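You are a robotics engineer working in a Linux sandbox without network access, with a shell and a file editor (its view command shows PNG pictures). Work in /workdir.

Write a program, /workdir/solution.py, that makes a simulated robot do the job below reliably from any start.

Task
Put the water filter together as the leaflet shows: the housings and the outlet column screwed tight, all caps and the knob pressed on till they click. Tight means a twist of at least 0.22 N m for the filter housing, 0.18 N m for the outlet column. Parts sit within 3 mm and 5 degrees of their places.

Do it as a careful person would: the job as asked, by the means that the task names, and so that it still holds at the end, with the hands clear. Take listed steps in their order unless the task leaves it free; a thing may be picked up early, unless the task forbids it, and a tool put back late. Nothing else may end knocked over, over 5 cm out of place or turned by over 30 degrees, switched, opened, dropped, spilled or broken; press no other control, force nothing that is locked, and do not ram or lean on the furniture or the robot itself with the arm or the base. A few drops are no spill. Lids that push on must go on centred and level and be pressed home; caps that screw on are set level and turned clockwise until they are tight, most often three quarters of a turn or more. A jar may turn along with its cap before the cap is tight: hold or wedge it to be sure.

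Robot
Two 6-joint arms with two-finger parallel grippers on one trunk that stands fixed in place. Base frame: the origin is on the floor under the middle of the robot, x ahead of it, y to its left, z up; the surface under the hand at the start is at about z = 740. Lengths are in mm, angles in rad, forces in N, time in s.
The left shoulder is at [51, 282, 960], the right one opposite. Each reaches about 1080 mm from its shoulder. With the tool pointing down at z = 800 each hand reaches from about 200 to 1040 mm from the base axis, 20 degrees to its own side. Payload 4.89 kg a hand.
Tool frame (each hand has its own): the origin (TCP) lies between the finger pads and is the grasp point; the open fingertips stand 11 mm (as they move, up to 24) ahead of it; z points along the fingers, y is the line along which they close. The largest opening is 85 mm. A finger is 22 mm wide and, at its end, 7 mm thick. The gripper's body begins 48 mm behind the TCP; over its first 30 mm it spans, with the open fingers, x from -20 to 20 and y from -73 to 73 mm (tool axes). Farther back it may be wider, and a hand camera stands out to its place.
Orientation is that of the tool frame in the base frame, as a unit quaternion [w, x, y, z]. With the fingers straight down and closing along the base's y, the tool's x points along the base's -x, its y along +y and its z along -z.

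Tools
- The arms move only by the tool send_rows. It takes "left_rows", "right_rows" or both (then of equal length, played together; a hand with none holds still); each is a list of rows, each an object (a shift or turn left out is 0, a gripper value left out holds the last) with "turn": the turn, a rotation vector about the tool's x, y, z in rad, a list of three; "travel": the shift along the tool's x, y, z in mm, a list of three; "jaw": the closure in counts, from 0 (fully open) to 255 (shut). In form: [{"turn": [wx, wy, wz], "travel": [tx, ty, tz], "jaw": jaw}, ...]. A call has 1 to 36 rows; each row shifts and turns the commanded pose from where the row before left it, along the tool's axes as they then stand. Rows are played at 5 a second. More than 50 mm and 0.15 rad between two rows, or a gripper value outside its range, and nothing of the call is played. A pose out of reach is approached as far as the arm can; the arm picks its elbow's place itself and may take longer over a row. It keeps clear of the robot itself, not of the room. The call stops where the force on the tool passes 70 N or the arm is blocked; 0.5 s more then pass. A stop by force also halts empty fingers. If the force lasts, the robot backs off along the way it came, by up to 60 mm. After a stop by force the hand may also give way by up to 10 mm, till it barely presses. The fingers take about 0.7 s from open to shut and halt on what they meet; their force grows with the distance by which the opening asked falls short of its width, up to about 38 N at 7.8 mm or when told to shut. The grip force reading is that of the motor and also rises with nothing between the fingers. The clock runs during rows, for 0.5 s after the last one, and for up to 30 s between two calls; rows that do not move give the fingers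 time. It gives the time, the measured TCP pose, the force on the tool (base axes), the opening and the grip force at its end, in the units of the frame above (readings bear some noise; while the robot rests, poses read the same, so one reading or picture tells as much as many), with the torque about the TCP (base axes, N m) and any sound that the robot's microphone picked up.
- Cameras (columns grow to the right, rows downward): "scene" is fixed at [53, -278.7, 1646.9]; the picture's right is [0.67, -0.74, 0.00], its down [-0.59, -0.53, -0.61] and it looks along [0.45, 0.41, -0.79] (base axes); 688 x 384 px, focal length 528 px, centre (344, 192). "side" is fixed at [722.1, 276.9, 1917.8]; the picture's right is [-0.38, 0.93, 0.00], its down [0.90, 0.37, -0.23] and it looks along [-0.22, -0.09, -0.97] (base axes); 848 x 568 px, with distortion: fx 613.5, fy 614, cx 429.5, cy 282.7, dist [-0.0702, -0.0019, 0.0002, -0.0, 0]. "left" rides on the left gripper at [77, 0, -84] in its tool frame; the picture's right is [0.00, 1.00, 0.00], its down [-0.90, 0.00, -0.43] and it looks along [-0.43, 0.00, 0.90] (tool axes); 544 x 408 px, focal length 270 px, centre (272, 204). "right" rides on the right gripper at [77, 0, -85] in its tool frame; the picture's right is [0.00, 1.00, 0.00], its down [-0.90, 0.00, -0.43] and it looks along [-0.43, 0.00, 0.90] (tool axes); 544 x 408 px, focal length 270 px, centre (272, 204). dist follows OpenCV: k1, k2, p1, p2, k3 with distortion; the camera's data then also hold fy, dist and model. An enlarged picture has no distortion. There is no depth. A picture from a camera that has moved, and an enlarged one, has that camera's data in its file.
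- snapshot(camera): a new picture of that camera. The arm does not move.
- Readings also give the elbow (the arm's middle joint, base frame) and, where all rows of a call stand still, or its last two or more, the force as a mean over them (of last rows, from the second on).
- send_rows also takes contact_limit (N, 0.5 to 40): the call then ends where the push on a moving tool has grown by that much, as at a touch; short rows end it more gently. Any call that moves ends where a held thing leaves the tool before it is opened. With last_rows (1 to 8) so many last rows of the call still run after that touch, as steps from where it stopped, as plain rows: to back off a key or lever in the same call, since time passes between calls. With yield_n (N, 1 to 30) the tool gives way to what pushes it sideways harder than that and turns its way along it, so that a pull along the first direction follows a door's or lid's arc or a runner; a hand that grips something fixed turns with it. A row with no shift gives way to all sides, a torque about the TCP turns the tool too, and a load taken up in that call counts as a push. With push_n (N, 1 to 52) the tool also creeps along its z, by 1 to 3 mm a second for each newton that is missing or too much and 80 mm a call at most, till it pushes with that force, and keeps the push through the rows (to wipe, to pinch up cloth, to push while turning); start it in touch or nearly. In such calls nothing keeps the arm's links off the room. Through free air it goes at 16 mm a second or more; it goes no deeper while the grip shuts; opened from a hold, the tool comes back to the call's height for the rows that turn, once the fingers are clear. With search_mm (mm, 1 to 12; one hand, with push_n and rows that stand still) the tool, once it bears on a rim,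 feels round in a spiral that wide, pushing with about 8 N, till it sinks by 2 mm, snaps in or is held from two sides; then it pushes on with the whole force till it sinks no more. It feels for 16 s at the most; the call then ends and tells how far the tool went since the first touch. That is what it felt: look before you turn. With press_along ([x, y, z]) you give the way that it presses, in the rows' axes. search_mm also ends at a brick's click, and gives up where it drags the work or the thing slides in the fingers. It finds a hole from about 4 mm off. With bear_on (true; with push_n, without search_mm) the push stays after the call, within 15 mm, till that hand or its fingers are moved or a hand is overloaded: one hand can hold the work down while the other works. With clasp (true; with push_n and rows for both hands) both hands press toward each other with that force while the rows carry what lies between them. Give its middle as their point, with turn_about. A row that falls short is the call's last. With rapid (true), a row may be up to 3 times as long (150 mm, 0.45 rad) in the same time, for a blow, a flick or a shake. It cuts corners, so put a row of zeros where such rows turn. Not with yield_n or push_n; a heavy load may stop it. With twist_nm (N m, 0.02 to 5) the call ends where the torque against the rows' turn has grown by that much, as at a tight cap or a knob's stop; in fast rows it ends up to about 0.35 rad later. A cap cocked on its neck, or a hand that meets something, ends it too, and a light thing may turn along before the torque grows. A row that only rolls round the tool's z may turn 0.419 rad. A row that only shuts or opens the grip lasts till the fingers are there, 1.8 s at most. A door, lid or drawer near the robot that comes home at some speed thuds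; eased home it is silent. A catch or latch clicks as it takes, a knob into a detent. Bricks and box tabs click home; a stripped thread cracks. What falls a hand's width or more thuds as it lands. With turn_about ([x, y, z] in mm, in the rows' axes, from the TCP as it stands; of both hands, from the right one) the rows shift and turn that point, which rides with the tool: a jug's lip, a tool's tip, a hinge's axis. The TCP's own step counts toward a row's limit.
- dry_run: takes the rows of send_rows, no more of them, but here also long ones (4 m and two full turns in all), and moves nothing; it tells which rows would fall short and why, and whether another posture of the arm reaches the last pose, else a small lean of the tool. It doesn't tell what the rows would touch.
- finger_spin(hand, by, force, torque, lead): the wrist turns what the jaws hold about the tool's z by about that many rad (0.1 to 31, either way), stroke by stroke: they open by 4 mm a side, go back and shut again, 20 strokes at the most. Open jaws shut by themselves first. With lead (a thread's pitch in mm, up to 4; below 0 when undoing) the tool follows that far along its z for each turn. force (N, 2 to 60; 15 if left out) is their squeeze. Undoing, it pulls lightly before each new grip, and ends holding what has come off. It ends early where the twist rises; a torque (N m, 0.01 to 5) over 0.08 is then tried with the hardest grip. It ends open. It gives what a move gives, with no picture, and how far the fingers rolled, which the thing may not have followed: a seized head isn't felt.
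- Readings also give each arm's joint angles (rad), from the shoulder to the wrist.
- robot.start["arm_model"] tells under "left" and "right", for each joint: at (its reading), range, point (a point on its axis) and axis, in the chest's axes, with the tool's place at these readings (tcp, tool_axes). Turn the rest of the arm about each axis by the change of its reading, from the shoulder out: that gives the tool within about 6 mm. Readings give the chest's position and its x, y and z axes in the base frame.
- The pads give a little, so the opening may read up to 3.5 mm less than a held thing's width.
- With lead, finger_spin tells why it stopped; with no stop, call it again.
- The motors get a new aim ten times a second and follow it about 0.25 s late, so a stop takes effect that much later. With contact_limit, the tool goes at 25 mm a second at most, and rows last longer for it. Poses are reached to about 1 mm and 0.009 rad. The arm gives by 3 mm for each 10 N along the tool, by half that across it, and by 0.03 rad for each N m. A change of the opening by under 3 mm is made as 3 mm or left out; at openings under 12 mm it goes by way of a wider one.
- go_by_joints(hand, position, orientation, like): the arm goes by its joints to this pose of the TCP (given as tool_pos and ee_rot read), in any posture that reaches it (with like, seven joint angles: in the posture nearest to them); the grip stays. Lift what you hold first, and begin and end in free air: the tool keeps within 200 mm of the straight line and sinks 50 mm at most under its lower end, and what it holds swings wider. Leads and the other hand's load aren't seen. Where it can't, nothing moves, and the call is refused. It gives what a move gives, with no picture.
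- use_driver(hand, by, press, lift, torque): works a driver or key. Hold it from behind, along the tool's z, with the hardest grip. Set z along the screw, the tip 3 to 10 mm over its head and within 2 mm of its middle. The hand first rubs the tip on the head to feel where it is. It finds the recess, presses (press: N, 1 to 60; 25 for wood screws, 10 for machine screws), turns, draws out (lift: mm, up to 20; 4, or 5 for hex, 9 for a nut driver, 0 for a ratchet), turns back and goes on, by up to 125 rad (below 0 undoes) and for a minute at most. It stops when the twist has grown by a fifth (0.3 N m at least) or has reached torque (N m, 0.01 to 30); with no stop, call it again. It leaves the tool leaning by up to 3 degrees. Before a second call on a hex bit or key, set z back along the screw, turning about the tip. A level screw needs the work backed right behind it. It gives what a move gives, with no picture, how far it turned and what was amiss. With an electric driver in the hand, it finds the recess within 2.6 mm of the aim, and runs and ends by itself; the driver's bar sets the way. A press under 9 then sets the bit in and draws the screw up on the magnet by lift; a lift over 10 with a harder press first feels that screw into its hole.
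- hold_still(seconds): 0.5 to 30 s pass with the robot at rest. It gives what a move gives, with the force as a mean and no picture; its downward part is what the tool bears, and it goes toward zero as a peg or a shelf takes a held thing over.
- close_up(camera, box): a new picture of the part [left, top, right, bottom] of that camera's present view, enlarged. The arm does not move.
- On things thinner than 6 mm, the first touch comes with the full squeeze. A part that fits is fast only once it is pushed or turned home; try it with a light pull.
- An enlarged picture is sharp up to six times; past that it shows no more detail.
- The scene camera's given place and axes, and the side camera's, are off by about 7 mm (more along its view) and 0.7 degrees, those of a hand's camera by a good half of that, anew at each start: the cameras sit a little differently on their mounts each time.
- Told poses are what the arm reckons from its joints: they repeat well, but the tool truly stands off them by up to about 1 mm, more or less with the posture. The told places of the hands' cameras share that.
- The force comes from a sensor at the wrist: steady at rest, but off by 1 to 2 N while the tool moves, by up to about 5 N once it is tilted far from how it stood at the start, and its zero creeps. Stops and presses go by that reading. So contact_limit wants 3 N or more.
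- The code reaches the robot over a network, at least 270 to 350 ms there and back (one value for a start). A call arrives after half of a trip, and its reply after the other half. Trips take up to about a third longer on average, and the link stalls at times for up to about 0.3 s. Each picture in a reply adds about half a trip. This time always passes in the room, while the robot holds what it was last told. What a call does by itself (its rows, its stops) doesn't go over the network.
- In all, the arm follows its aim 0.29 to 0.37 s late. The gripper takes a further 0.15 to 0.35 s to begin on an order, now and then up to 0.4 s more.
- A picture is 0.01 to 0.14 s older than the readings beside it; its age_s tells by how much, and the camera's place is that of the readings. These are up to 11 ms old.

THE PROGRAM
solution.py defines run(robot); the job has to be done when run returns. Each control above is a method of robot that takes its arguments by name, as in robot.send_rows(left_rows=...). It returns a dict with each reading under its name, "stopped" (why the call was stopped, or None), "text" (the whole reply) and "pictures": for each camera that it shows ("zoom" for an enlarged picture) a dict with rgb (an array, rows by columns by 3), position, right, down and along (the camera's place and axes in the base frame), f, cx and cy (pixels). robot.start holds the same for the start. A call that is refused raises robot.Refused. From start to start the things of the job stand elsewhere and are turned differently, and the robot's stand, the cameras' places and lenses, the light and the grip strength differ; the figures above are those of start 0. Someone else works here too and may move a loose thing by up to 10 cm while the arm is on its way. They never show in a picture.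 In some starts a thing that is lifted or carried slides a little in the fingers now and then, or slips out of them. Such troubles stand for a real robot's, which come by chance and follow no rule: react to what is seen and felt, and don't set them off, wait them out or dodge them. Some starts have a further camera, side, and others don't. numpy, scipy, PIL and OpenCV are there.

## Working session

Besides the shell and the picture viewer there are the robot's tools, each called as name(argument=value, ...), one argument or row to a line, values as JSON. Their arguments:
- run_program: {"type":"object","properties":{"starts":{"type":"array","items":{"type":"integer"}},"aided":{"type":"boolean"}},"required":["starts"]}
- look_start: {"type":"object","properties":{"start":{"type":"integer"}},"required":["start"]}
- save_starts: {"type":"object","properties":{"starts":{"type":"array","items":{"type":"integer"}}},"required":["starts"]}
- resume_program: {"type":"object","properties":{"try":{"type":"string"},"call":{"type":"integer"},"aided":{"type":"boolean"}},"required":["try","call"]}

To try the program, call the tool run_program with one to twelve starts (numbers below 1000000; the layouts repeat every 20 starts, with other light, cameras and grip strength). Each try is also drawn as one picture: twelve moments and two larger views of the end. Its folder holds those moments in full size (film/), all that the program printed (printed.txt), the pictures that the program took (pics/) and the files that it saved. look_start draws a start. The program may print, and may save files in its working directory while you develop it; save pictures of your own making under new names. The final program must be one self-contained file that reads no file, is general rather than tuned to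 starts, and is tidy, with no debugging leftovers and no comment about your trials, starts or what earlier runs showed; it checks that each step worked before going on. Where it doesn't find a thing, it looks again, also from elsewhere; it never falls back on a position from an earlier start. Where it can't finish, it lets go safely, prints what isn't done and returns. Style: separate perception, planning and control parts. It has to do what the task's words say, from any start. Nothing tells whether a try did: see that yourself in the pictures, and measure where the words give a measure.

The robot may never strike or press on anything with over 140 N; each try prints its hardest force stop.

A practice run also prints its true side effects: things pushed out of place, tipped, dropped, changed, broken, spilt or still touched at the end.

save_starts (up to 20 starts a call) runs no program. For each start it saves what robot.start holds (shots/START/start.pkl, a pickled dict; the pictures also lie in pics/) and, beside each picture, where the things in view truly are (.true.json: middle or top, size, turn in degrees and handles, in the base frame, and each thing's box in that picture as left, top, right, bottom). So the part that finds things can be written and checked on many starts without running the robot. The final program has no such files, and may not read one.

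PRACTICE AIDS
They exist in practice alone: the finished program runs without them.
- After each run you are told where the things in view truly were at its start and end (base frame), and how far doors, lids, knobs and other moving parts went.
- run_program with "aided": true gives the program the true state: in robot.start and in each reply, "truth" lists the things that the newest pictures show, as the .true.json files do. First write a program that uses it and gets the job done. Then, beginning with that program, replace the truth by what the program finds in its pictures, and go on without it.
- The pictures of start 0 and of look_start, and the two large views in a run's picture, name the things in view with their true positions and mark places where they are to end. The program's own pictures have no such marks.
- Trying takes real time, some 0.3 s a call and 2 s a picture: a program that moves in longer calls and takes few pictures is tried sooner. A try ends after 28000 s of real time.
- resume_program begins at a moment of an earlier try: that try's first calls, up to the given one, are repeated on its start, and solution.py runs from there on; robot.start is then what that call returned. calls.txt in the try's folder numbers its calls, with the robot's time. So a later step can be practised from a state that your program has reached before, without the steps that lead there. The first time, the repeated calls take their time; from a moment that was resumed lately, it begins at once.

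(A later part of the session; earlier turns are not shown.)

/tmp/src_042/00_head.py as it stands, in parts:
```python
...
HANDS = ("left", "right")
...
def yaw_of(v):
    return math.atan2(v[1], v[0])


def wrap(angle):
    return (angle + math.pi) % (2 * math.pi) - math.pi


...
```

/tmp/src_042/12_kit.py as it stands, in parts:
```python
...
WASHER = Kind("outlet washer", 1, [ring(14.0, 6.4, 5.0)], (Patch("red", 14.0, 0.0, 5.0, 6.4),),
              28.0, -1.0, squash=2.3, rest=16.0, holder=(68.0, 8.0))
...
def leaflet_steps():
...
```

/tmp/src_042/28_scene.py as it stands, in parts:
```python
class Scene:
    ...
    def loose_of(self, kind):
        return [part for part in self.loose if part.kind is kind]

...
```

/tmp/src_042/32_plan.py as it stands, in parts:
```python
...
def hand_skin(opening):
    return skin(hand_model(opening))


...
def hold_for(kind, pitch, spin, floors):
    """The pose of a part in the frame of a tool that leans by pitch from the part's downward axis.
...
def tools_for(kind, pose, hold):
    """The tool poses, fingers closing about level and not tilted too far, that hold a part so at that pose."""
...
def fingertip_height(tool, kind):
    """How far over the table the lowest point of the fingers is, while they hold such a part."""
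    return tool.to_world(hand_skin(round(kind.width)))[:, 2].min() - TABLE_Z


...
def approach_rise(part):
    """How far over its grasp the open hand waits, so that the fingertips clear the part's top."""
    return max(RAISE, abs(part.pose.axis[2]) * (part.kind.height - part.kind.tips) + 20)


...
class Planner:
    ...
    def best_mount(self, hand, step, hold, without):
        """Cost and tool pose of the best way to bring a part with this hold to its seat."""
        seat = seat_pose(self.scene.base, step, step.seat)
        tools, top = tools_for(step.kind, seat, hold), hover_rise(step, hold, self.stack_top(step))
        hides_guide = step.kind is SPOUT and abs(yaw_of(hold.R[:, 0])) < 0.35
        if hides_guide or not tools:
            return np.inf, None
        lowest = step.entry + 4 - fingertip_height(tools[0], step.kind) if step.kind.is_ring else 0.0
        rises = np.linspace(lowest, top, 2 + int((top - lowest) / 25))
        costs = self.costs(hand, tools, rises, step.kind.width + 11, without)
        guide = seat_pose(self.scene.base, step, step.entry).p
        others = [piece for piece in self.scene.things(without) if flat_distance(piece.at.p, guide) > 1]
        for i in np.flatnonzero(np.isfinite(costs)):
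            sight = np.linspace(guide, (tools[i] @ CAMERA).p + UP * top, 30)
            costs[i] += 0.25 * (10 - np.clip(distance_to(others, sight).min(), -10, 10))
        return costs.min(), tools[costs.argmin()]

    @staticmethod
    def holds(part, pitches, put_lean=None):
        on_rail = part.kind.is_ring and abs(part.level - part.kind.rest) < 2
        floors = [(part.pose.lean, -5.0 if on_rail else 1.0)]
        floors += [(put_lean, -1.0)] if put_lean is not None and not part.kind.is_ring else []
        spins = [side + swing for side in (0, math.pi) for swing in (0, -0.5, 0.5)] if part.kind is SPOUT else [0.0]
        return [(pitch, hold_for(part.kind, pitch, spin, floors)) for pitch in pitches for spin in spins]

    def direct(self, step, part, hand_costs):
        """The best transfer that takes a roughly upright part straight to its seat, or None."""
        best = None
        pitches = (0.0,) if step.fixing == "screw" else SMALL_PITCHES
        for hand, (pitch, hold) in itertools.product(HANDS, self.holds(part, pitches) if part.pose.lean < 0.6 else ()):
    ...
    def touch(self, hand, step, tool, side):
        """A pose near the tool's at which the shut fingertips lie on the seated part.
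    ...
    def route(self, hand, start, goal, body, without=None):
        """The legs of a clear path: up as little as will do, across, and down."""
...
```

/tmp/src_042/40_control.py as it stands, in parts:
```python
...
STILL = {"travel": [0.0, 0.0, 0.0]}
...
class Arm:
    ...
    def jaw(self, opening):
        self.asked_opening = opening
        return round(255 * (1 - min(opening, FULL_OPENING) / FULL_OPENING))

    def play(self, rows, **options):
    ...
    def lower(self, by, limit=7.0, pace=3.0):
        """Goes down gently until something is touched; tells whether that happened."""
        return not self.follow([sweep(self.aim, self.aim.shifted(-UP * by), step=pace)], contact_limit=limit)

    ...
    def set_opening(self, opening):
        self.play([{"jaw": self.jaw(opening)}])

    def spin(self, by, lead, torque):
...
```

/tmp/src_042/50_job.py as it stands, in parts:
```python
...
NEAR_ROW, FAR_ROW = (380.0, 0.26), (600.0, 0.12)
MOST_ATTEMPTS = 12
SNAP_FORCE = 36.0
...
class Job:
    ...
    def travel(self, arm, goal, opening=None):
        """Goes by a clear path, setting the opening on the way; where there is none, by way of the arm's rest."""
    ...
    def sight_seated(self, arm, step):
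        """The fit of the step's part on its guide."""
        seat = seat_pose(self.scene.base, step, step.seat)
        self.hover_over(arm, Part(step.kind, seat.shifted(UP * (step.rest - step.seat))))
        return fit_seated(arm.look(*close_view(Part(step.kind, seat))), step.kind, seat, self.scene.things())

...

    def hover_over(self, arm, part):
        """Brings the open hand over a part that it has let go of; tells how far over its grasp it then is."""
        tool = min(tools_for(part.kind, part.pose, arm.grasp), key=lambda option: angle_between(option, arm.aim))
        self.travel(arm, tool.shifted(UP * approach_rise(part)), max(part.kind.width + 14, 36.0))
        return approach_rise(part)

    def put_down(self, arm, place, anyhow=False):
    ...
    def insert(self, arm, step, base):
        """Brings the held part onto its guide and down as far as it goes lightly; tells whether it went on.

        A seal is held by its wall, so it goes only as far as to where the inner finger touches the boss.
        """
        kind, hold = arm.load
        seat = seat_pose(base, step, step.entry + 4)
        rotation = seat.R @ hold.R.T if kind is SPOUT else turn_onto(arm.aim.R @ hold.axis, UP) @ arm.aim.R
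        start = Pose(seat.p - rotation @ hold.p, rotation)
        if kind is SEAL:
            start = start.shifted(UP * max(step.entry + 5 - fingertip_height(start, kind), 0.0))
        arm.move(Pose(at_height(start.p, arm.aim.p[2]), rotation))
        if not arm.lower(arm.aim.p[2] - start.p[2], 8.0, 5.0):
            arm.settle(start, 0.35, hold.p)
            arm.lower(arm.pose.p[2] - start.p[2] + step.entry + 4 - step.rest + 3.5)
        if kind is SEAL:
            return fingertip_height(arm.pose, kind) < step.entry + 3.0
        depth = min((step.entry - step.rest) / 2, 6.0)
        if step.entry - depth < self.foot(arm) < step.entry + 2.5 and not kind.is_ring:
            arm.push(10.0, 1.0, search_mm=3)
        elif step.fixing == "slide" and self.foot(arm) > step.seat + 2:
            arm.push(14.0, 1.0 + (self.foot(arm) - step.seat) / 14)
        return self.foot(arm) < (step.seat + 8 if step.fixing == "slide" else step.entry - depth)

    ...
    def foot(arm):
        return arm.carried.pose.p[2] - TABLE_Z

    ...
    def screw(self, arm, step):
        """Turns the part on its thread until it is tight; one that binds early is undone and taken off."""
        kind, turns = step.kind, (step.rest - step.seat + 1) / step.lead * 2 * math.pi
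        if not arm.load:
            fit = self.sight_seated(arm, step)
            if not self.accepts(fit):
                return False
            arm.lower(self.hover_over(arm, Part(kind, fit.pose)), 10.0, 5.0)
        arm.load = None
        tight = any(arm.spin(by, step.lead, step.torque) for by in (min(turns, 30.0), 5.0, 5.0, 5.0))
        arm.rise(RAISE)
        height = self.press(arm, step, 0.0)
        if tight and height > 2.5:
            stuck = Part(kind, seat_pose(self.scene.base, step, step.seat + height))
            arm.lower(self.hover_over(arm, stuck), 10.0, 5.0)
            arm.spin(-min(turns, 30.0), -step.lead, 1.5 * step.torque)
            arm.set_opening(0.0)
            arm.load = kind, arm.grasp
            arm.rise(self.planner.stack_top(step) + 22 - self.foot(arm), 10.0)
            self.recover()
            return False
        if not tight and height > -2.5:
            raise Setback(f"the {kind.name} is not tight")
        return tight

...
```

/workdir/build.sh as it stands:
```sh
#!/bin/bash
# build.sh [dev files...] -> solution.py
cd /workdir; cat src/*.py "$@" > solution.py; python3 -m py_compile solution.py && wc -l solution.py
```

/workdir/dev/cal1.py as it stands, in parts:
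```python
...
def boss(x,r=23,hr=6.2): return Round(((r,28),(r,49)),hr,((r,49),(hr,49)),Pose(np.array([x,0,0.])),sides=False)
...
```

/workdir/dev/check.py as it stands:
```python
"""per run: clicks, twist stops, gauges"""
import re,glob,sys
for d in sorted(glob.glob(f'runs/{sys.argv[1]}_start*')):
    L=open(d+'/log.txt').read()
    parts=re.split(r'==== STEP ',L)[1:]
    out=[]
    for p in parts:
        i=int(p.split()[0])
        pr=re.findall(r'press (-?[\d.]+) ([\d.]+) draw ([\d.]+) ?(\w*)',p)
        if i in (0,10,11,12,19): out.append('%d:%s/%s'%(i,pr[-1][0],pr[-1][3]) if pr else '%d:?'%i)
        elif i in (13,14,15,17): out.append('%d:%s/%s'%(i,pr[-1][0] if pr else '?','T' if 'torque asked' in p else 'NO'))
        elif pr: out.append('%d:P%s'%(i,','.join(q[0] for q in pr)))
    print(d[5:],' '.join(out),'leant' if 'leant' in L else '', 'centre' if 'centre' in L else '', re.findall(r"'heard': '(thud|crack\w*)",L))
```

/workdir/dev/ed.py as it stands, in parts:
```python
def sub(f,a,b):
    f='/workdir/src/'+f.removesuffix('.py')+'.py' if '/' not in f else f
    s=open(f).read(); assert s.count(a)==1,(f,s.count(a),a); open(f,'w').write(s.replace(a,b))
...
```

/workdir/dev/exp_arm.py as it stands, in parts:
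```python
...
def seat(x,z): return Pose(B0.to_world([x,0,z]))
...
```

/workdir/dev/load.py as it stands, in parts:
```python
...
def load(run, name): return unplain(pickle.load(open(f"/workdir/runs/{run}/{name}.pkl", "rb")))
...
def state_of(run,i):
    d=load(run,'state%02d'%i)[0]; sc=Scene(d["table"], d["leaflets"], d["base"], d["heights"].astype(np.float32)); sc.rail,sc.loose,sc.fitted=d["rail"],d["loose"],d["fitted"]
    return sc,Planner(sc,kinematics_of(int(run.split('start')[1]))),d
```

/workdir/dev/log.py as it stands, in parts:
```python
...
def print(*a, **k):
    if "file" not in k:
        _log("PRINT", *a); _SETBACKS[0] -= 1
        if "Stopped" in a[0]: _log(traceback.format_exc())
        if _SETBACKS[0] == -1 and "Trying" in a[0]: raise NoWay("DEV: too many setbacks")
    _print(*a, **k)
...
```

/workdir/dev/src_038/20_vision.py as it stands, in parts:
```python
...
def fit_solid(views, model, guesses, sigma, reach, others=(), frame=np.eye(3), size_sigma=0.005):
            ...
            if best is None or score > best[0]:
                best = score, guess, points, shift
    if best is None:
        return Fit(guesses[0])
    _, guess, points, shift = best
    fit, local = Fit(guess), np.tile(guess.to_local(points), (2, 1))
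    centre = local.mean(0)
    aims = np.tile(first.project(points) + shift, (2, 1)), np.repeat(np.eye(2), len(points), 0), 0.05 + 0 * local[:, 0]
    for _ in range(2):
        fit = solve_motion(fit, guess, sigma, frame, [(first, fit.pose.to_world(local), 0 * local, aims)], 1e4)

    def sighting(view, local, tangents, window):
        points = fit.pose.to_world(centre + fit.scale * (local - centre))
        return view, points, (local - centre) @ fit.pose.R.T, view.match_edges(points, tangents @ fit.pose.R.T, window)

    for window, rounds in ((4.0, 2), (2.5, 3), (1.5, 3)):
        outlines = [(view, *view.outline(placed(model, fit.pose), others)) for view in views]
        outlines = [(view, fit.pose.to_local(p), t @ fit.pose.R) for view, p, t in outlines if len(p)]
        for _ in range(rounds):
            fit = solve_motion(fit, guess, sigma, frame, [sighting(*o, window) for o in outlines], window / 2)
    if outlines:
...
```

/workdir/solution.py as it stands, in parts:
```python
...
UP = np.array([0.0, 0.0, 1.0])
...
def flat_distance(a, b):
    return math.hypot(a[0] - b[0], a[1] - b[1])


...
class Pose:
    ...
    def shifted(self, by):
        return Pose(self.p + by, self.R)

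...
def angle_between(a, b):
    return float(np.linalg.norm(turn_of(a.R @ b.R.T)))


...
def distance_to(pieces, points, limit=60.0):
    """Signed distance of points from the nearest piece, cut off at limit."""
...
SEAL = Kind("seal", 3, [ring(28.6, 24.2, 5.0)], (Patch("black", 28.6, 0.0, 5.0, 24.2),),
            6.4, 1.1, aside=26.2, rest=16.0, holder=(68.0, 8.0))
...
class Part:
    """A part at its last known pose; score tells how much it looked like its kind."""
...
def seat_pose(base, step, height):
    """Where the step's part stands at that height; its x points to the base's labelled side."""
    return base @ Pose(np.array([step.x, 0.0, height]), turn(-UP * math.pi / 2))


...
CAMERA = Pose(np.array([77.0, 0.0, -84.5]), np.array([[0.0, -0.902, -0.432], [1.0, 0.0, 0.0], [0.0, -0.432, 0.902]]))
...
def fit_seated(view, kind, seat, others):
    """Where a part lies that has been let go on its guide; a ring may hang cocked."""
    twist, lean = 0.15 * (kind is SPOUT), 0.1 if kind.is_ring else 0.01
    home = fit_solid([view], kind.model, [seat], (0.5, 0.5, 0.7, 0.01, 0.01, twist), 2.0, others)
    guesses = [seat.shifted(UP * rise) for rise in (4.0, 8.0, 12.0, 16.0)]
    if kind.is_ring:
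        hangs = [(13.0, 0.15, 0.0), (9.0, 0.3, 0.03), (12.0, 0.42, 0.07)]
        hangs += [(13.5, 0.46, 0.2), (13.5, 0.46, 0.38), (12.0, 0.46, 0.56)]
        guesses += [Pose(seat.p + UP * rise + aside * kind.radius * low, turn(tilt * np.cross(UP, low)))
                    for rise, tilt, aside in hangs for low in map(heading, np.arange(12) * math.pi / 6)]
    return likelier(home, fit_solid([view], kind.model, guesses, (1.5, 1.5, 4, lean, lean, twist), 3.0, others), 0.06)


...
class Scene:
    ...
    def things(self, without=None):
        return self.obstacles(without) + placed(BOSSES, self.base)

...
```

```bash
cd /workdir && for s in 82 81 93; do echo "=== $s"; grep -B9 -A16 "housing has sli" runs/042_start$s/log.txt | cut -c1-200; done; python3 dev/check.py 042 2>&1 | cut -c1-250 | tail -30
```

```text
=== 82
c383 t852    guide v060 d [ 0.39 -0.57  0.06] alone [0. 0. 0.] sup 0.67 scale 1.003
c386 t862       send_rows {'contact_limit': 7.0} {'stopped': 'touch'} [610.7, 139.5, 895.1] F [-3.3, 1.7, -1.1] open 55.9
c387 t880       send_rows {'push_n': 10.0, 'search_mm': 3} {'the left tool went since the first touch': '[-3.0, -0.1, -0.1]'} [607.8, 139.5, 894.9] F [8.7, -1.9, 7.2] open 55.9
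c387 t880    insert False foot 46.8 rest 43.4
c390 t884    held  v061 d [-0.57  0.04  0.23] turn [ 0.29 -0.4  -0.  ] sup 0.51 scale 0.999
c391 t884    guide v062 d [-7.39 -0.42  0.1 ] alone [0. 0. 0.] sup 0.57 scale 1.005
c395 t889    base (array([605.49, 152.16, 740.  ]), 0.7110705299276954)
c395 t889    find_base [605.49 152.16 740.  ] 80.07
c397 t896    held  v063 d [-4.44 -0.19  5.97] turn [-0.23 -3.74  0.01] sup 0.51 scale 1.000
c397 t896 PRINT Trying again: the housing has slid in the fingers.
c398 t896    held  v064 d [-4.46 -0.16  6.14] turn [-0.26 -3.72  0.01] sup 0.53 scale 1.000
c400 t905    held  v065 d [-4.52 -0.28  6.58] turn [-0.27 -3.91  0.01] sup 0.50 scale 0.999
c403 t912       send_rows {'contact_limit': 5.0} {'stopped': 'touch'} [646.7, 431.7, 858.0] F [-0.3, 0.2, 0.7] open 55.9
c405 t915 housing -14.0 left  [644. 430. 848.] 15/0 77.0 -> [603. 138. 885.] -15/-0 cost 0.0 real 1970
c407 t917    sight v066 [645.04 430.54 740.07] d [1.07 0.47 0.07] dyaw 0.0 sup 0.55 scale 1.004
c411 t926    take True 55.9
c413 t932    held  v067 d [-0.7  -0.24 -0.24] turn [ 0.12 -0.59 -0.  ] sup 0.55 scale 1.008
c414 t932    guide v068 d [0.21 0.49 0.04] alone [0. 0. 0.] sup 0.67 scale 1.002
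c422 t949       send_rows {'contact_limit': 7.0} {'stopped': 'touch'} [603.2, 138.8, 890.8] F [-3.3, 2.0, 0.4] open 55.9
c422 t949    insert True foot 43.6 rest 43.4
c423 t1017       finger_spin {'hand': 'left', 'by': 20.215465770925622, 'force': 25, 'torque': 0.36, 'lead': 2.3} {'fingers rolled': '18.326', 'strokes': '7'} [603.1, 139.0, 886.4] F [0.8, -0.5, -0.5]
c424 t1041       finger_spin {'hand': 'left', 'by': 5.0, 'force': 25, 'torque': 0.36, 'lead': 2.3} {'stopped': 'the twist at the wrist rose to the torque asked for', 'fingers rolled': '0.663', 'stroke
c427 t1048       send_rows {'contact_limit': 5.0} {'stopped': 'touch'} [603.6, 138.0, 915.1] F [0.2, -0.5, 0.6] open 0.0
c428 t1049    press 0.0 0.0 draw 0.0 
c428 t1049 ==== STEP 15 housing real 2431 cpu 76 rss 424
c428 t1049 housing 72.0 left STAGE [447. 557. 773.] -9/45 77.0 -> [502. 428. 836.] 30/-45 cost 0.0 real 2433
=== 81
c393 t930 housing 72.0 left STAGE [684. 512. 774.] -30/0 77.0 -> [606. 500. 774.] 0/-0 cost 0.4 real 2072
c395 t937    sight v059 [607.63 555.07 768.9 ] d [-0.08 -1.68  0.2 ] dyaw -0.3 sup 0.65 scale 1.007
c399 t945    take True 56.8
c401 t947    held  v060 d [ 0.01 -1.07  0.77] turn [ 0.07 -0.59  0.  ] sup 0.53 scale 1.002
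c404 t954       send_rows {'contact_limit': 5.0} {'stopped': 'touch'} [606.8, 501.0, 774.7] F [0.0, 0.0, 0.9] open 56.8
c406 t957 housing 72.0 left STAGE [612. 500. 774.] 0/35 77.0 -> [571. 498. 834.] 30/-55 cost 0.5 real 2116
c408 t960    sight v061 [517.86 504.65 768.73] d [0.14 4.33 0.14] dyaw 0.0 sup 0.48 scale 1.006
c412 t968    take True 56.8
c413 t969       send_rows {} {'stopped': 'stopped in row 1 (left hand): the held thing left the tool; the commanded pose is now the measured one'} [611.5, 504.8, 823.1] F [2.0, 0.4, -0.9] open 0.0
c413 t969 PRINT Trying again: the housing has slipped out.
c419 t976    guesses housing [589, 504, 768]/92:0.65
c425 t995    inspect v062 3 [590, 503, 768]/90:0.54 rest [590, 503, 768]/89:0.54
c425 t995 housing 72.0 left STAGE [627. 502. 773.] -3/35 77.0 -> [571. 498. 834.] 30/-55 cost 1.1 real 2180
c427 t1005    sight v065 [533.72 506.5  768.51] d [ 0.57 -0.08  0.11] dyaw 0.3 sup 0.51 scale 1.005
c431 t1014    take True 56.8
c433 t1018    held  v066 d [ 1.1  -0.34  0.46] turn [0.19 0.02 0.  ] sup 0.63 scale 1.000
c436 t1024       send_rows {'contact_limit': 5.0} {'stopped': 'touch'} [570.4, 498.1, 834.8] F [0.2, 0.8, 1.2] open 56.8
c438 t1028 housing 72.0 left  [574. 501. 848.] 30/-0 77.0 -> [586. 130. 885.] -15/0 cost 0.0 real 2235
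c440 t1031    sight v067 [574.62 500.81 740.38] d [-0.21  0.03 -0.01] dyaw 0.0 sup 0.56 scale 1.000
c444 t1039    take True 56.8
c446 t1044    held  v068 d [ 0.23 -0.42  0.08] turn [-0.09  0.08  0.  ] sup 0.65 scale 1.000
c447 t1044    guide v069 d [ 0.23 -0.75  0.02] alone [0. 0. 0.] sup 0.64 scale 1.001
c452 t1057       send_rows {'contact_limit': 7.0} {'stopped': 'touch'} [585.6, 129.1, 891.0] F [0.0, 0.1, -0.1] open 56.8
c452 t1057    insert True foot 43.5 rest 43.4
c453 t1127       finger_spin {'hand': 'left', 'by': 20.215465770925622, 'force': 25, 'torque': 0.36, 'lead': 2.3} {'fingers rolled': '18.326', 'strokes': '7'} [585.9, 128.8, 886.9] F [0.6, 0.6, 0.2] o
c454 t1151       finger_spin {'hand': 'left', 'by': 5.0, 'force': 25, 'torque': 0.36, 'lead': 2.3} {'stopped': 'the twist at the wrist rose to the torque asked for', 'fingers rolled': '0.506', 'stroke
=== 93
c321 t616 ==== STEP 13 housing real 1090 cpu 58 rss 442
c321 t616 housing -100.0 left STAGE [504. 581. 773.] -175/35 77.0 -> [536. 533. 834.] 30/-55 cost 1.2 real 1091
c324 t627    sight v050 [596.64 587.95 768.61] d [-0.86 -0.8   0.22] dyaw -0.4 sup 0.59 scale 1.010
c329 t638    take True 56.9
c331 t645    held  v051 d [ 2.09  0.76 -0.43] turn [-0.29  0.55  0.  ] sup 0.70 scale 1.004
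c334 t652       send_rows {'contact_limit': 5.0} {'stopped': 'touch'} [535.6, 534.0, 835.9] F [1.7, -0.3, 1.6] open 56.9
c336 t655 housing -100.0 left  [539. 536. 847.] 30/-0 77.0 -> [444. 341. 885.] 15/0 cost 0.0 real 1149
c338 t658    sight v052 [540.48 537.55 739.58] d [0.97 0.84 0.12] dyaw 0.0 sup 0.61 scale 1.007
c342 t667       send_rows {} {'stopped': 'stopped in row 3 (left hand): the held thing left the tool; the commanded pose is now the measured one'} [539.8, 536.7, 895.7] F [0.3, 0.2, 0.1] open 46.3
c342 t667 PRINT Trying again: the housing has slipped out.
c348 t674    guesses housing [503, 591, 770]/89:0.66
c354 t696    inspect v053 3 [504, 591, 769]/90:0.70 rest [504, 591, 768]/89:0.70
c354 t696 housing -100.0 left STAGE [500. 596. 774.] 124/0 77.0 -> [511. 500. 774.] 0/0 cost 2.0 real 1223
c356 t708    sight v056 [535.34 543.31 768.47] d [ 0.1  -0.4   0.07] dyaw -0.2 sup 0.82 scale 1.003
c360 t717    take True 56.4
c362 t721    held  v057 d [1.13 0.78 0.09] turn [-0.06 -0.07  0.  ] sup 0.72 scale 1.008
c365 t728       send_rows {'contact_limit': 5.0} {'stopped': 'touch'} [512.7, 498.6, 774.8] F [0.9, 0.1, 0.5] open 56.4
c367 t732 housing -100.0 left STAGE [543. 500. 773.] 0/35 77.0 -> [502. 497. 834.] 45/-55 cost 1.6 real 1277
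c369 t734    sight v058 [448.71 503.33 768.17] d [0.02 4.06 0.13] dyaw 0.1 sup 0.64 scale 1.006
c373 t743    take True 56.4
c375 t748    held  v059 d [ 0.28  0.81 -0.7 ] turn [-0.1   0.18 -0.  ] sup 0.70 scale 1.006
c378 t755       send_rows {'contact_limit': 5.0} {'stopped': 'touch'} [502.1, 496.2, 833.1] F [1.2, 0.2, 0.9] open 56.4
c380 t759 housing -100.0 left  [505. 500. 848.] 30/-0 77.0 -> [444. 341. 885.] 15/0 cost 0.0 real 1325
c382 t762    sight v060 [504.51 499.26 740.19] d [-0.12 -0.6   0.04] dyaw 0.0 sup 0.62 scale 1.002
c386 t771    take True 56.4
c388 t774    held  v061 d [-0.82  1.16 -0.26] turn [-0.29 -0.46 -0.  ] sup 0.69 scale 1.005
042_start80 0:0.1/snap 10:0.1/snap 11:-0.4/snap 12:-0.1/snap 13:0.5/T 14:0.6/T 15:0.6/T 17:0.1/T 19:-0.4/snap   []
042_start81 0:0.2/snap 10:-0.5/snap 11:-0.2/snap 12:-0.4/snap 13:0.3/T 14:0.5/T 15:0.3/T   []
042_start82 0:-0.4/snap 10:-0.9/snap 11:-0.8/snap 12:-0.9/snap 13:-0.1/T 14:0.0/T 15:-0.1/T 16:P-0.7 17:-0.5/T 19:-0.6/snap   []
042_start83 0:-0.2/snap 10:-0.6/snap 11:-0.7/snap 12:-0.7/snap 13:-0.0/T 14:0.1/T 15:0.0/T 17:0.4/T 19:0.4/snap   []
042_start84 0:-0.5/snap 10:0.1/snap 11:0.1/snap 12:0.0/snap 13:-0.1/T 14:-0.1/T 15:0.1/T 17:-0.8/T 19:-0.8/snap   []
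042_start85 0:-0.2/snap 1:P-0.1 10:-0.4/snap 11:-0.3/snap 12:0.0/snap 13:0.4/T 14:0.6/T 15:0.5/T   []
042_start86 0:-0.4/snap 10:-0.7/snap 11:-0.8/snap 12:-0.7/snap 13:-0.3/T 14:0.1/T 15:0.0/T   []
042_start87 0:0.0/snap 3:P0.2 10:0.0/snap 11:0.0/snap 12:-0.1/snap 13:0.4/T 14:0.6/T 15:0.5/T 16:P3.3,-0.0   []
042_start88 0:-0.2/snap 10:-0.6/snap 11:-0.5/snap 12:-0.8/snap 13:0.3/T 14:0.2/T 15:0.1/T 16:P7.0 17:-0.5/T 19:-0.6/snap   []
042_start89 0:-0.1/snap 2:P-0.5 10:-0.7/snap 11:-0.7/snap 12:-0.7/snap 13:-0.1/T 14:0.1/T 15:0.1/T 17:-0.5/T 19:-0.6/snap   []
042_start90 0:-0.2/snap 10:-0.5/snap 11:-0.5/snap 12:-1.1/snap 13:0.3/T 14:0.3/T 15:0.4/T 17:-0.3/T 19:-0.1/snap   []
042_start93 0:-0.5/snap 3:P-0.4 10:-0.6/snap 11:-0.2/snap 12:-0.5/snap 13:0.2/T 14:0.2/T 15:0.1/T 17:-0.5/T 19:-0.4/snap   ['thud']
```

```bash
cd /workdir && python3 - <<'EOF'
exec(open('dev/ed.py').read())
sub('src/32_plan.py','''        costs = self.costs(hand, tools, rises, step.kind.width + 11, without)
        guide = seat_pose(self.scene.base, step, step.entry).p
        others = [piece for piece in self.scene.things(without) if flat_distance(piece.at.p, guide) > 1]
        for i in np.flatnonzero(np.isfinite(costs)):
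            sight = np.linspace(guide, (tools[i] @ CAMERA).p + UP * top, 30)
            costs[i] += 0.25 * (10 - np.clip(distance_to(others, sight).min(), -10, 10))
        return costs.min(), tools[costs.argmin()]
''','''        costs = self.costs(hand, tools, rises, step.kind.width + 11, without)
        free = np.flatnonzero(np.isfinite(costs))
        costs[free] += self.blindness([tools[i].shifted(UP * top) for i in free], step, without)
        return costs.min(), tools[costs.argmin()]

    def blindness(self, tools, step, without=None):
        """For each tool pose a cost for what stands in the way of the camera's sight of the step's guide."""
        guide = seat_pose(self.scene.base, step, step.entry).p
        others = [piece for piece in self.scene.things(without) if flat_distance(piece.at.p, guide) > 1]
        gaps = [distance_to(others, np.linspace(guide, (tool @ CAMERA).p, 30)).min() for tool in tools]
        return 0.25 * (10 - np.clip(gaps, -10, 10))

    def hover(self, hand, step, pose, hold, tool, opening):
        """A pose near the tool's at which the open hand waits over its grasp of the step's part, and sees it."""
        tools, rise = tools_for(step.kind, pose, hold), approach_rise(Part(step.kind, pose))
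        costs = np.minimum(self.costs(hand, tools, (rise,) if step.kind.is_ring else (0, rise), opening), 100.0)
        hovers = [option.shifted(UP * rise) for option in tools]
        costs += self.blindness(hovers, step) + 4 * np.array([angle_between(option, tool) for option in tools])
        return hovers[costs.argmin()]
''')
sub('src/50_job.py','''    def hover_over(self, arm, part):
        """Brings the open hand over a part that it has let go of; tells how far over its grasp it then is."""
        tool = min(tools_for(part.kind, part.pose, arm.grasp), key=lambda option: angle_between(option, arm.aim))
        self.travel(arm, tool.shifted(UP * approach_rise(part)), max(part.kind.width + 14, 36.0))
        return approach_rise(part)
''','''    def hover_over(self, arm, step, pose):
        """Brings the open hand over the step's part at that pose; tells how far over its grasp it then is."""
        opening = max(step.kind.width + 14, 36.0)
        self.travel(arm, self.planner.hover(arm.hand, step, pose, arm.grasp, arm.aim, opening), opening)
        return approach_rise(Part(step.kind, pose))
''')
sub('src/50_job.py','''self.hover_over(arm, Part(step.kind, seat.shifted(UP * (step.rest - step.seat))))''','''self.hover_over(arm, step, seat_pose(self.scene.base, step, step.rest))''')
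sub('src/50_job.py','''self.hover_over(arm, Part(kind, fit.pose))''','''self.hover_over(arm, step, fit.pose)''')
sub('src/50_job.py','''            stuck = Part(kind, seat_pose(self.scene.base, step, step.seat + height))
            arm.lower(self.hover_over(arm, stuck), 10.0, 5.0)''','''            arm.lower(self.hover_over(arm, step, seat_pose(self.scene.base, step, step.seat + height)), 10.0, 5.0)''')
sub('src/50_job.py','''        A seal is held by its wall, so it goes only as far as to where the inner finger touches the boss.
''','''        A ring only gets to the guide's top while it is held: a finger is inside the seal, and the washer is squashed.
''')
sub('src/50_job.py','''        if kind is SEAL:
            return fingertip_height(arm.pose, kind) < step.entry + 3.0
        depth = min((step.entry - step.rest) / 2, 6.0)
        if step.entry - depth < self.foot(arm) < step.entry + 2.5 and not kind.is_ring:''','''        if kind.is_ring:
            return fingertip_height(arm.pose, kind) < step.entry + 3.0
        depth = min((step.entry - step.rest) / 2, 6.0)
        if step.entry - depth < self.foot(arm) < step.entry + 2.5:''')
sub('src/40_control.py','''        self.play([{"jaw": self.jaw(opening)}])
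''','''        """Moves the fingers and waits for them, also where a soft part that gives way ends the call early."""
        self.play([{"jaw": self.jaw(opening)}])
        if self.stopped:
            self.aim = self.pose
            self.play([STILL] * 3)
''')
EOF
./build.sh; awk 'length>120' solution.py; cat dev/cases.py; cat dev/load.py; grep -h -A3 "left the tool" runs/042_start82/all.txt runs/042_start88/all.txt runs/042_start89/all.txt | cut -c1-260 | head -20
```

```text
2672 solution.py
"""dev/cases.py RUN:STEP:CLOCK:ACTION ... -> dev/state.py with saved states picked by the clock at resuming"""
import sys, base64, zlib
out = "_CASES = {\n"
for a in sys.argv[1:]:
    run, step, clock, action = a.split(":")
    out += "  %s: (%r, %s, %r),\n" % (clock, base64.b64encode(zlib.compress(open(f"/workdir/runs/{run}/state{int(step):02d}.pkl", "rb").read())).decode(), step, action)
out += '''}
_run2 = run
def run(robot):
    global _STATE
    near = [c for c in _CASES if abs(c - robot.start["clock"]) < 5]
    if near:
        _STATE, index, action = _CASES[near[0]]
        plain_do = Job.do
        def do(s, step):
            if len(s.scene.fitted) == index == [(q.kind, q.x) for q in leaflet_steps()].index((step.kind, step.x)) and action[0] == "+":
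                if action == "+false": s.scene.loose_of(step.kind)[0].pose = upright((400, 0), 0.0)
                plain_do(s, step); raise NoWay("DEV: case done")
            if len(s.scene.fitted) == index == [(q.kind, q.x) for q in leaflet_steps()].index((step.kind, step.x)) and action != "-":
                arm = s.arms[s.busy]; part = min(s.scene.loose_of(step.kind), key=lambda p: p.middle[1]); s.scene.loose.remove(part)
                arm.grasp = Planner.holds(part, (0.0,))[0][1]; arm.heard = "snappop"
                result = getattr(s, action)(arm, step); _print("result", result, arm.heard); s.last_seen[step.kind] = seat_pose(s.scene.base, step, 0).p
                if not result: plain_do(s, step)
                raise NoWay("DEV: case done")
            plain_do(s, step)
        Job.do = do
    _run2(robot)
'''
open("/workdir/dev/state.py", "w").write(out)
exec(open('/workdir/dev/lib.py').read())
def unplain(x):
    if isinstance(x, list): return [unplain(y) for y in x]
    if isinstance(x, tuple) and x and isinstance(x[0], str):
        if x[0] == "Kind": return next(k for k in KINDS if k.name == x[1])
        if x[0] == "dict": return {unplain(k): unplain(v) for k, v in x[1]}
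        if x[0] == "View": return View(x[1], x[2], unplain(x[3]), unplain(x[4]))
        if x[0] in ("Pose", "Round", "Block", "Part"): return globals()[x[0]](**{k: unplain(v) for k, v in x[1].items()})
    return x
def load(run, name): return unplain(pickle.load(open(f"/workdir/runs/{run}/{name}.pkl", "rb")))
def kinematics_of(st):
    s=pickle.load(open(f'/workdir/shots/{st%20}/start.pkl','rb')); chest=Pose(np.array(s['chest position'],float),np.array(s['chest axes'],float).T)
    return {h:Kinematics(s['arm_model'][h],chest) for h in HANDS}
def state_of(run,i):
    d=load(run,'state%02d'%i)[0]; sc=Scene(d["table"], d["leaflets"], d["base"], d["heights"].astype(np.float32)); sc.rail,sc.loose,sc.fitted=d["rail"],d["loose"],d["fitted"]
    return sc,Planner(sc,kinematics_of(int(run.split('start')[1]))),d
c471 t1224.8 real 2879 send_rows left 1 {} aim [466.33  22.94 778.67] at [466.6, 22.9, 778.9] F [0.6, -0.1, -0.3] T [0.0, 0.06, 0.02] open 29.2 0.0 {'stopped': 'stopped in row 1 (left hand): the held thing left the tool; the commanded pose is now the measured 
c472 t1226.1 real 2881 send_rows left 3 {} aim [466.33  22.94 826.67] at [465.9, 23.2, 811.6] F [-0.3, -0.1, -0.5] T [0.04, -0.05, -0.01] open 25.9 1.7 {'stopped': 'stopped in row 3 (left hand): the held thing left the tool; the commanded pose is now the measu
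c473 t1229.4 real 2885 send_rows left 11 {} aim [ 536.47  112.47 1030.  ] at [536.4, 112.5, 1030.2] F [0.2, 0.4, -0.3] T [-0.07, 0.03, 0.04] open 84.7 0.2 {}
c475 t1232.0 real 2888 send_rows left 5 {} aim [ 376.47   22.47 1030.  ] at [376.4, 22.6, 1030.3] F [0.5, -0.2, -0.7] T [0.04, 0.09, 0.01] open 84.7 0.0 {}
c477 t1234.6 real 2892 send_rows left 5 {} aim [ 536.47  -67.53 1030.  ] at [536.7, -67.9, 1029.9] F [-0.4, -0.1, -0.5] T [0.02, -0.03, 0.03] open 84.7 0.0 {}
--
c435 t1188.0 real 2722 send_rows left 1 {} aim [330.42  -4.03 778.05] at [330.4, -2.9, 779.7] F [-1.4, 1.3, 3.3] T [0.03, 0.02, -0.02] open 26.0 2.1 {'stopped': 'stopped in row 1 (left hand): the held thing left the tool; the commanded pose is now the measured
c436 t1189.6 real 2725 send_rows left 3 {} aim [330.42  -4.03 826.05] at [330.5, -2.7, 827.2] F [-0.2, 0.3, -0.6] T [-0.05, -0.05, -0.03] open 26.0 2.1 {}
c437 t1192.7 real 2731 send_rows left 10 {} aim [548.52  -8.4  853.64] at [548.2, -6.8, 854.8] F [-0.6, 0.3, -0.3] T [-0.06, -0.06, -0.06] open 26.0 1.7 {}
c440 t1195.4 real 2738 send_rows left 1 {} aim [547.39  -9.37 853.64] at [547.7, -8.4, 855.3] F [-0.5, 0.6, -0.4] T [-0.09, -0.06, -0.06] open 26.0 2.4 {}
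--
c437 t1134.7 real 2583 send_rows left 1 {} aim [485.68 189.56 777.96] at [485.6, 188.6, 780.1] F [-0.5, -0.2, -0.4] T [-0.03, -0.01, 0.09] open 24.3 4.6 {'stopped': 'stopped in row 1 (left hand): the held thing left the tool; the commanded pose is now the meas
c438 t1136.3 real 2586 send_rows left 3 {} aim [485.68 189.56 825.96] at [485.7, 188.8, 827.2] F [0.0, -0.3, -0.2] T [0.01, 0.04, 0.1] open 24.3 4.4 {}
c439 t1140.5 real 2594 send_rows left 15 {} aim [603.33 119.96 854.16] at [603.8, 119.7, 855.5] F [-0.5, -0.2, 0.0] T [-0.02, -0.06, 0.1] open 24.3 4.9 {}
c442 t1143.2 real 2601 send_rows left 1 {} aim [601.97 121.21 854.16] at [602.4, 120.7, 855.2] F [0.0, -0.3, -0.1] T [-0.01, 0.02, 0.1] open 24.3 4.7 {}
```

```bash
cd /workdir && python3 - <<'EOF'
exec(open('dev/ed.py').read())
sub('src/40_control.py','''        if self.stopped:
            self.aim = self.pose
            self.play([STILL] * 3)
''','''        for _ in range(2):
            if self.stopped:
                self.aim = self.pose
                self.play([STILL] * 3)
''')
sub('src/50_job.py','MOST_ATTEMPTS = 12','MOST_ATTEMPTS = 18')
EOF
cat > dev/p8.py <<'EOF'
exec(open('/workdir/dev/load.py').read())
import glob, time
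step=leaflet_steps()[16]
ang=lambda T: "%.0f/%.0f" % (math.degrees(wrap(yaw_of(T.R[:, 1]) - math.pi / 2)), math.degrees(math.asin(T.R[2, 0])))
for r in sorted(glob.glob('/workdir/runs/042_*')):
    run=r.split('/')[-1]; sc,pl,d=state_of(run,16)
    w=sc.loose_of(WASHER)[0]; sc.loose.remove(w)
    hold=hold_for(WASHER,0.0,0.0,()); out=[]
    t=time.time()
    for hand in HANDS:
        c,pl_=pl.best_mount(hand,step,hold,None)
        if not np.isfinite(c): out.append(hand+' -'); continue
        res=[]
        starts=[pl.rest[hand], pl_.shifted(UP*48)]
        for side in (0,1.5,3,4.5):
            try: starts.append(pl.touch(hand,step,pl_,side).shifted(UP*30))
            except NoWay: res.append('noT')
        for s in starts:
            h=pl.hover(hand,step,seat_pose(sc.base,step,step.rest),hold,s,42.0)
            try: pl.route(hand,s,h,hand_skin(42)); ok='ok'
            except NoWay:
                try: pl.route(hand,s,pl.rest[hand],hand_skin(42)); pl.route(hand,pl.rest[hand],h,hand_skin(42)); ok='via'
                except NoWay: ok='BAD'
            res.append('%s>%s:%s(%.1f)'%(ang(s),ang(h),ok,pl.blindness([h],step)[0]))
        out.append(hand+' %.1f '%c+' '.join(res))
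    print(run,'%.0fs'%(time.time()-t)); print('   '+'\n   '.join(out))
EOF
python3 dev/p8.py
```

```text
042_start80 3s
   left 0.2 0/0>45/-0:ok(0.0) 60/-0>60/-0:ok(0.0) -46/0>-45/0:ok(0.0) 86/0>90/-0:ok(0.0) 38/0>45/-0:ok(0.0) 78/0>75/-0:ok(0.0)
   right 0.0 0/0>45/-0:ok(0.0) 60/-0>60/-0:ok(0.0) -46/0>-45/0:ok(0.0) 86/0>90/-0:ok(0.0) 38/0>45/-0:ok(0.0) 78/0>75/-0:ok(0.0)
042_start81 3s
   left 0.2 0/0>-45/0:ok(0.0) 60/-0>60/-0:ok(0.0) -23/0>-45/0:ok(0.0) 86/0>90/-0:ok(0.0) 38/0>45/-0:ok(0.0) 78/0>75/-0:ok(0.0)
   right 0.0 0/0>-45/0:ok(0.0) 60/-0>60/-0:ok(0.0) -23/0>-45/0:ok(0.0) 86/0>90/-0:ok(0.0) 38/0>45/-0:ok(0.0) 78/0>75/-0:ok(0.0)
042_start82 1s
   left 0.2 0/0>30/-0:ok(0.0) -75/-0>-75/-0:ok(0.0) 23/0>30/-0:ok(0.0) -94/0>-90/-0:ok(0.0) -54/0>-60/-0:ok(0.0) -102/0>-105/0:ok(0.0)
   right -
042_start83 3s
   left 0.3 0/0>-45/0:ok(0.0) 60/-0>60/-0:ok(0.0) -23/0>-45/0:ok(0.0) 86/0>90/-0:ok(0.0) 38/0>60/-0:ok(0.0) 78/0>75/-0:ok(0.0)
   right 0.0 0/0>-45/0:ok(0.0) 60/-0>60/-0:ok(0.0) -23/0>-45/0:ok(0.0) 86/0>90/-0:ok(0.0) 38/0>60/-0:ok(0.0) 78/0>75/-0:ok(0.0)
042_start84 3s
   left 0.3 0/0>-45/0:ok(0.0) 60/-0>60/-0:ok(0.0) -46/0>-45/0:ok(0.0) 86/0>90/-0:ok(0.0) 38/0>45/-0:ok(0.0) 78/0>75/-0:ok(0.0)
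   right 0.0 0/0>45/-0:ok(0.0) 60/-0>60/-0:ok(0.0) -46/0>-45/0:ok(0.0) 86/0>90/-0:ok(0.0) 38/0>45/-0:ok(0.0) 78/0>75/-0:ok(0.0)
042_start85 3s
   left 0.3 0/0>45/-0:ok(0.0) 60/-0>60/-0:ok(0.0) -46/0>-45/0:ok(0.0) 86/0>90/-0:ok(0.0) 38/0>45/-0:ok(0.0) 78/0>75/-0:ok(0.0)
   right 0.1 0/0>45/-0:ok(0.0) 60/-0>60/-0:ok(0.0) -46/0>-45/0:ok(0.0) 86/0>90/-0:ok(0.0) 38/0>45/-0:ok(0.0) 78/0>75/-0:ok(0.0)
042_start86 3s
   left 0.2 0/0>-45/0:ok(0.0) 60/-0>60/-0:ok(0.0) -46/0>-45/0:ok(0.0) 86/0>90/-0:ok(0.0) 38/0>45/-0:ok(0.0) 78/0>75/-0:ok(0.0)
   right 0.0 0/0>45/-0:ok(0.0) 60/-0>60/-0:ok(0.0) 134/0>135/-0:ok(0.0) 86/0>90/-0:ok(0.0) 38/0>45/-0:ok(0.0) 78/0>75/-0:ok(0.0)
042_start87 2s
   left 0.3 0/0>-45/-0:ok(0.0) 60/0>60/0:ok(0.0) -23/0>-45/-0:ok(0.0) 86/0>90/0:ok(0.0) 38/0>60/0:ok(0.0) 78/0>75/0:ok(0.0)
   right 0.0 0/0>-45/-0:ok(0.0) 60/0>60/0:ok(0.0) -23/0>-45/-0:ok(0.0) 86/0>90/0:ok(0.0) 38/0>60/0:ok(0.0) 78/0>75/0:ok(0.0)
042_start88 3s
   left 0.3 0/0>-45/0:ok(0.0) 60/-0>60/-0:ok(0.0) -46/0>-45/0:ok(0.0) 86/0>90/-0:ok(0.0) 38/0>45/-0:ok(0.0) 78/0>75/-0:ok(0.0)
   right 0.0 0/0>45/-0:ok(0.0) 60/-0>60/-0:ok(0.0) -46/0>-45/0:ok(0.0) 86/0>90/-0:ok(0.0) 38/0>45/-0:ok(0.0) 78/0>75/-0:ok(0.0)
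042_start89 3s
   left 0.2 0/0>-45/-0:ok(0.0) 60/-0>60/-0:ok(0.0) -46/0>-45/-0:ok(0.0) 86/0>90/-0:ok(0.0) 38/0>45/-0:ok(0.0) 78/0>75/-0:ok(0.0)
   right 0.0 0/0>45/-0:ok(0.0) 60/-0>60/-0:ok(0.0) -46/0>-45/-0:ok(0.0) 86/0>90/-0:ok(0.0) 38/0>45/-0:ok(0.0) 78/0>75/-0:ok(0.0)
042_start90 3s
   left 0.2 0/0>30/-0:ok(0.0) 45/-0>45/-0:ok(0.0) -46/0>-60/0:ok(0.0) 86/0>90/-0:ok(0.0) 38/0>45/-0:ok(0.0) 78/0>75/-0:ok(0.0)
   right 0.0 0/0>30/-0:ok(0.0) 45/-0>45/-0:ok(0.0) -46/0>-60/0:ok(0.0) 86/0>90/-0:ok(0.0) 38/0>45/-0:ok(0.0) 78/0>75/-0:ok(0.0)
042_start93 3s
   left 0.3 0/0>-30/-0:ok(0.0) 75/0>75/0:ok(0.0) -23/0>-30/-0:ok(0.0) 86/0>90/0:ok(0.0) 38/0>60/0:ok(0.0) 78/0>75/0:ok(0.0)
   right 0.0 0/0>-30/-0:ok(0.0) 75/0>75/0:ok(0.0) -23/0>-30/-0:ok(0.0) 86/0>90/0:ok(0.0) 38/0>60/0:ok(0.0) 78/0>75/0:ok(0.0)
```

```bash
cd /workdir && ./build.sh dev/log.py; cp -r src /tmp/src_043
```

```text
2790 solution.py
```

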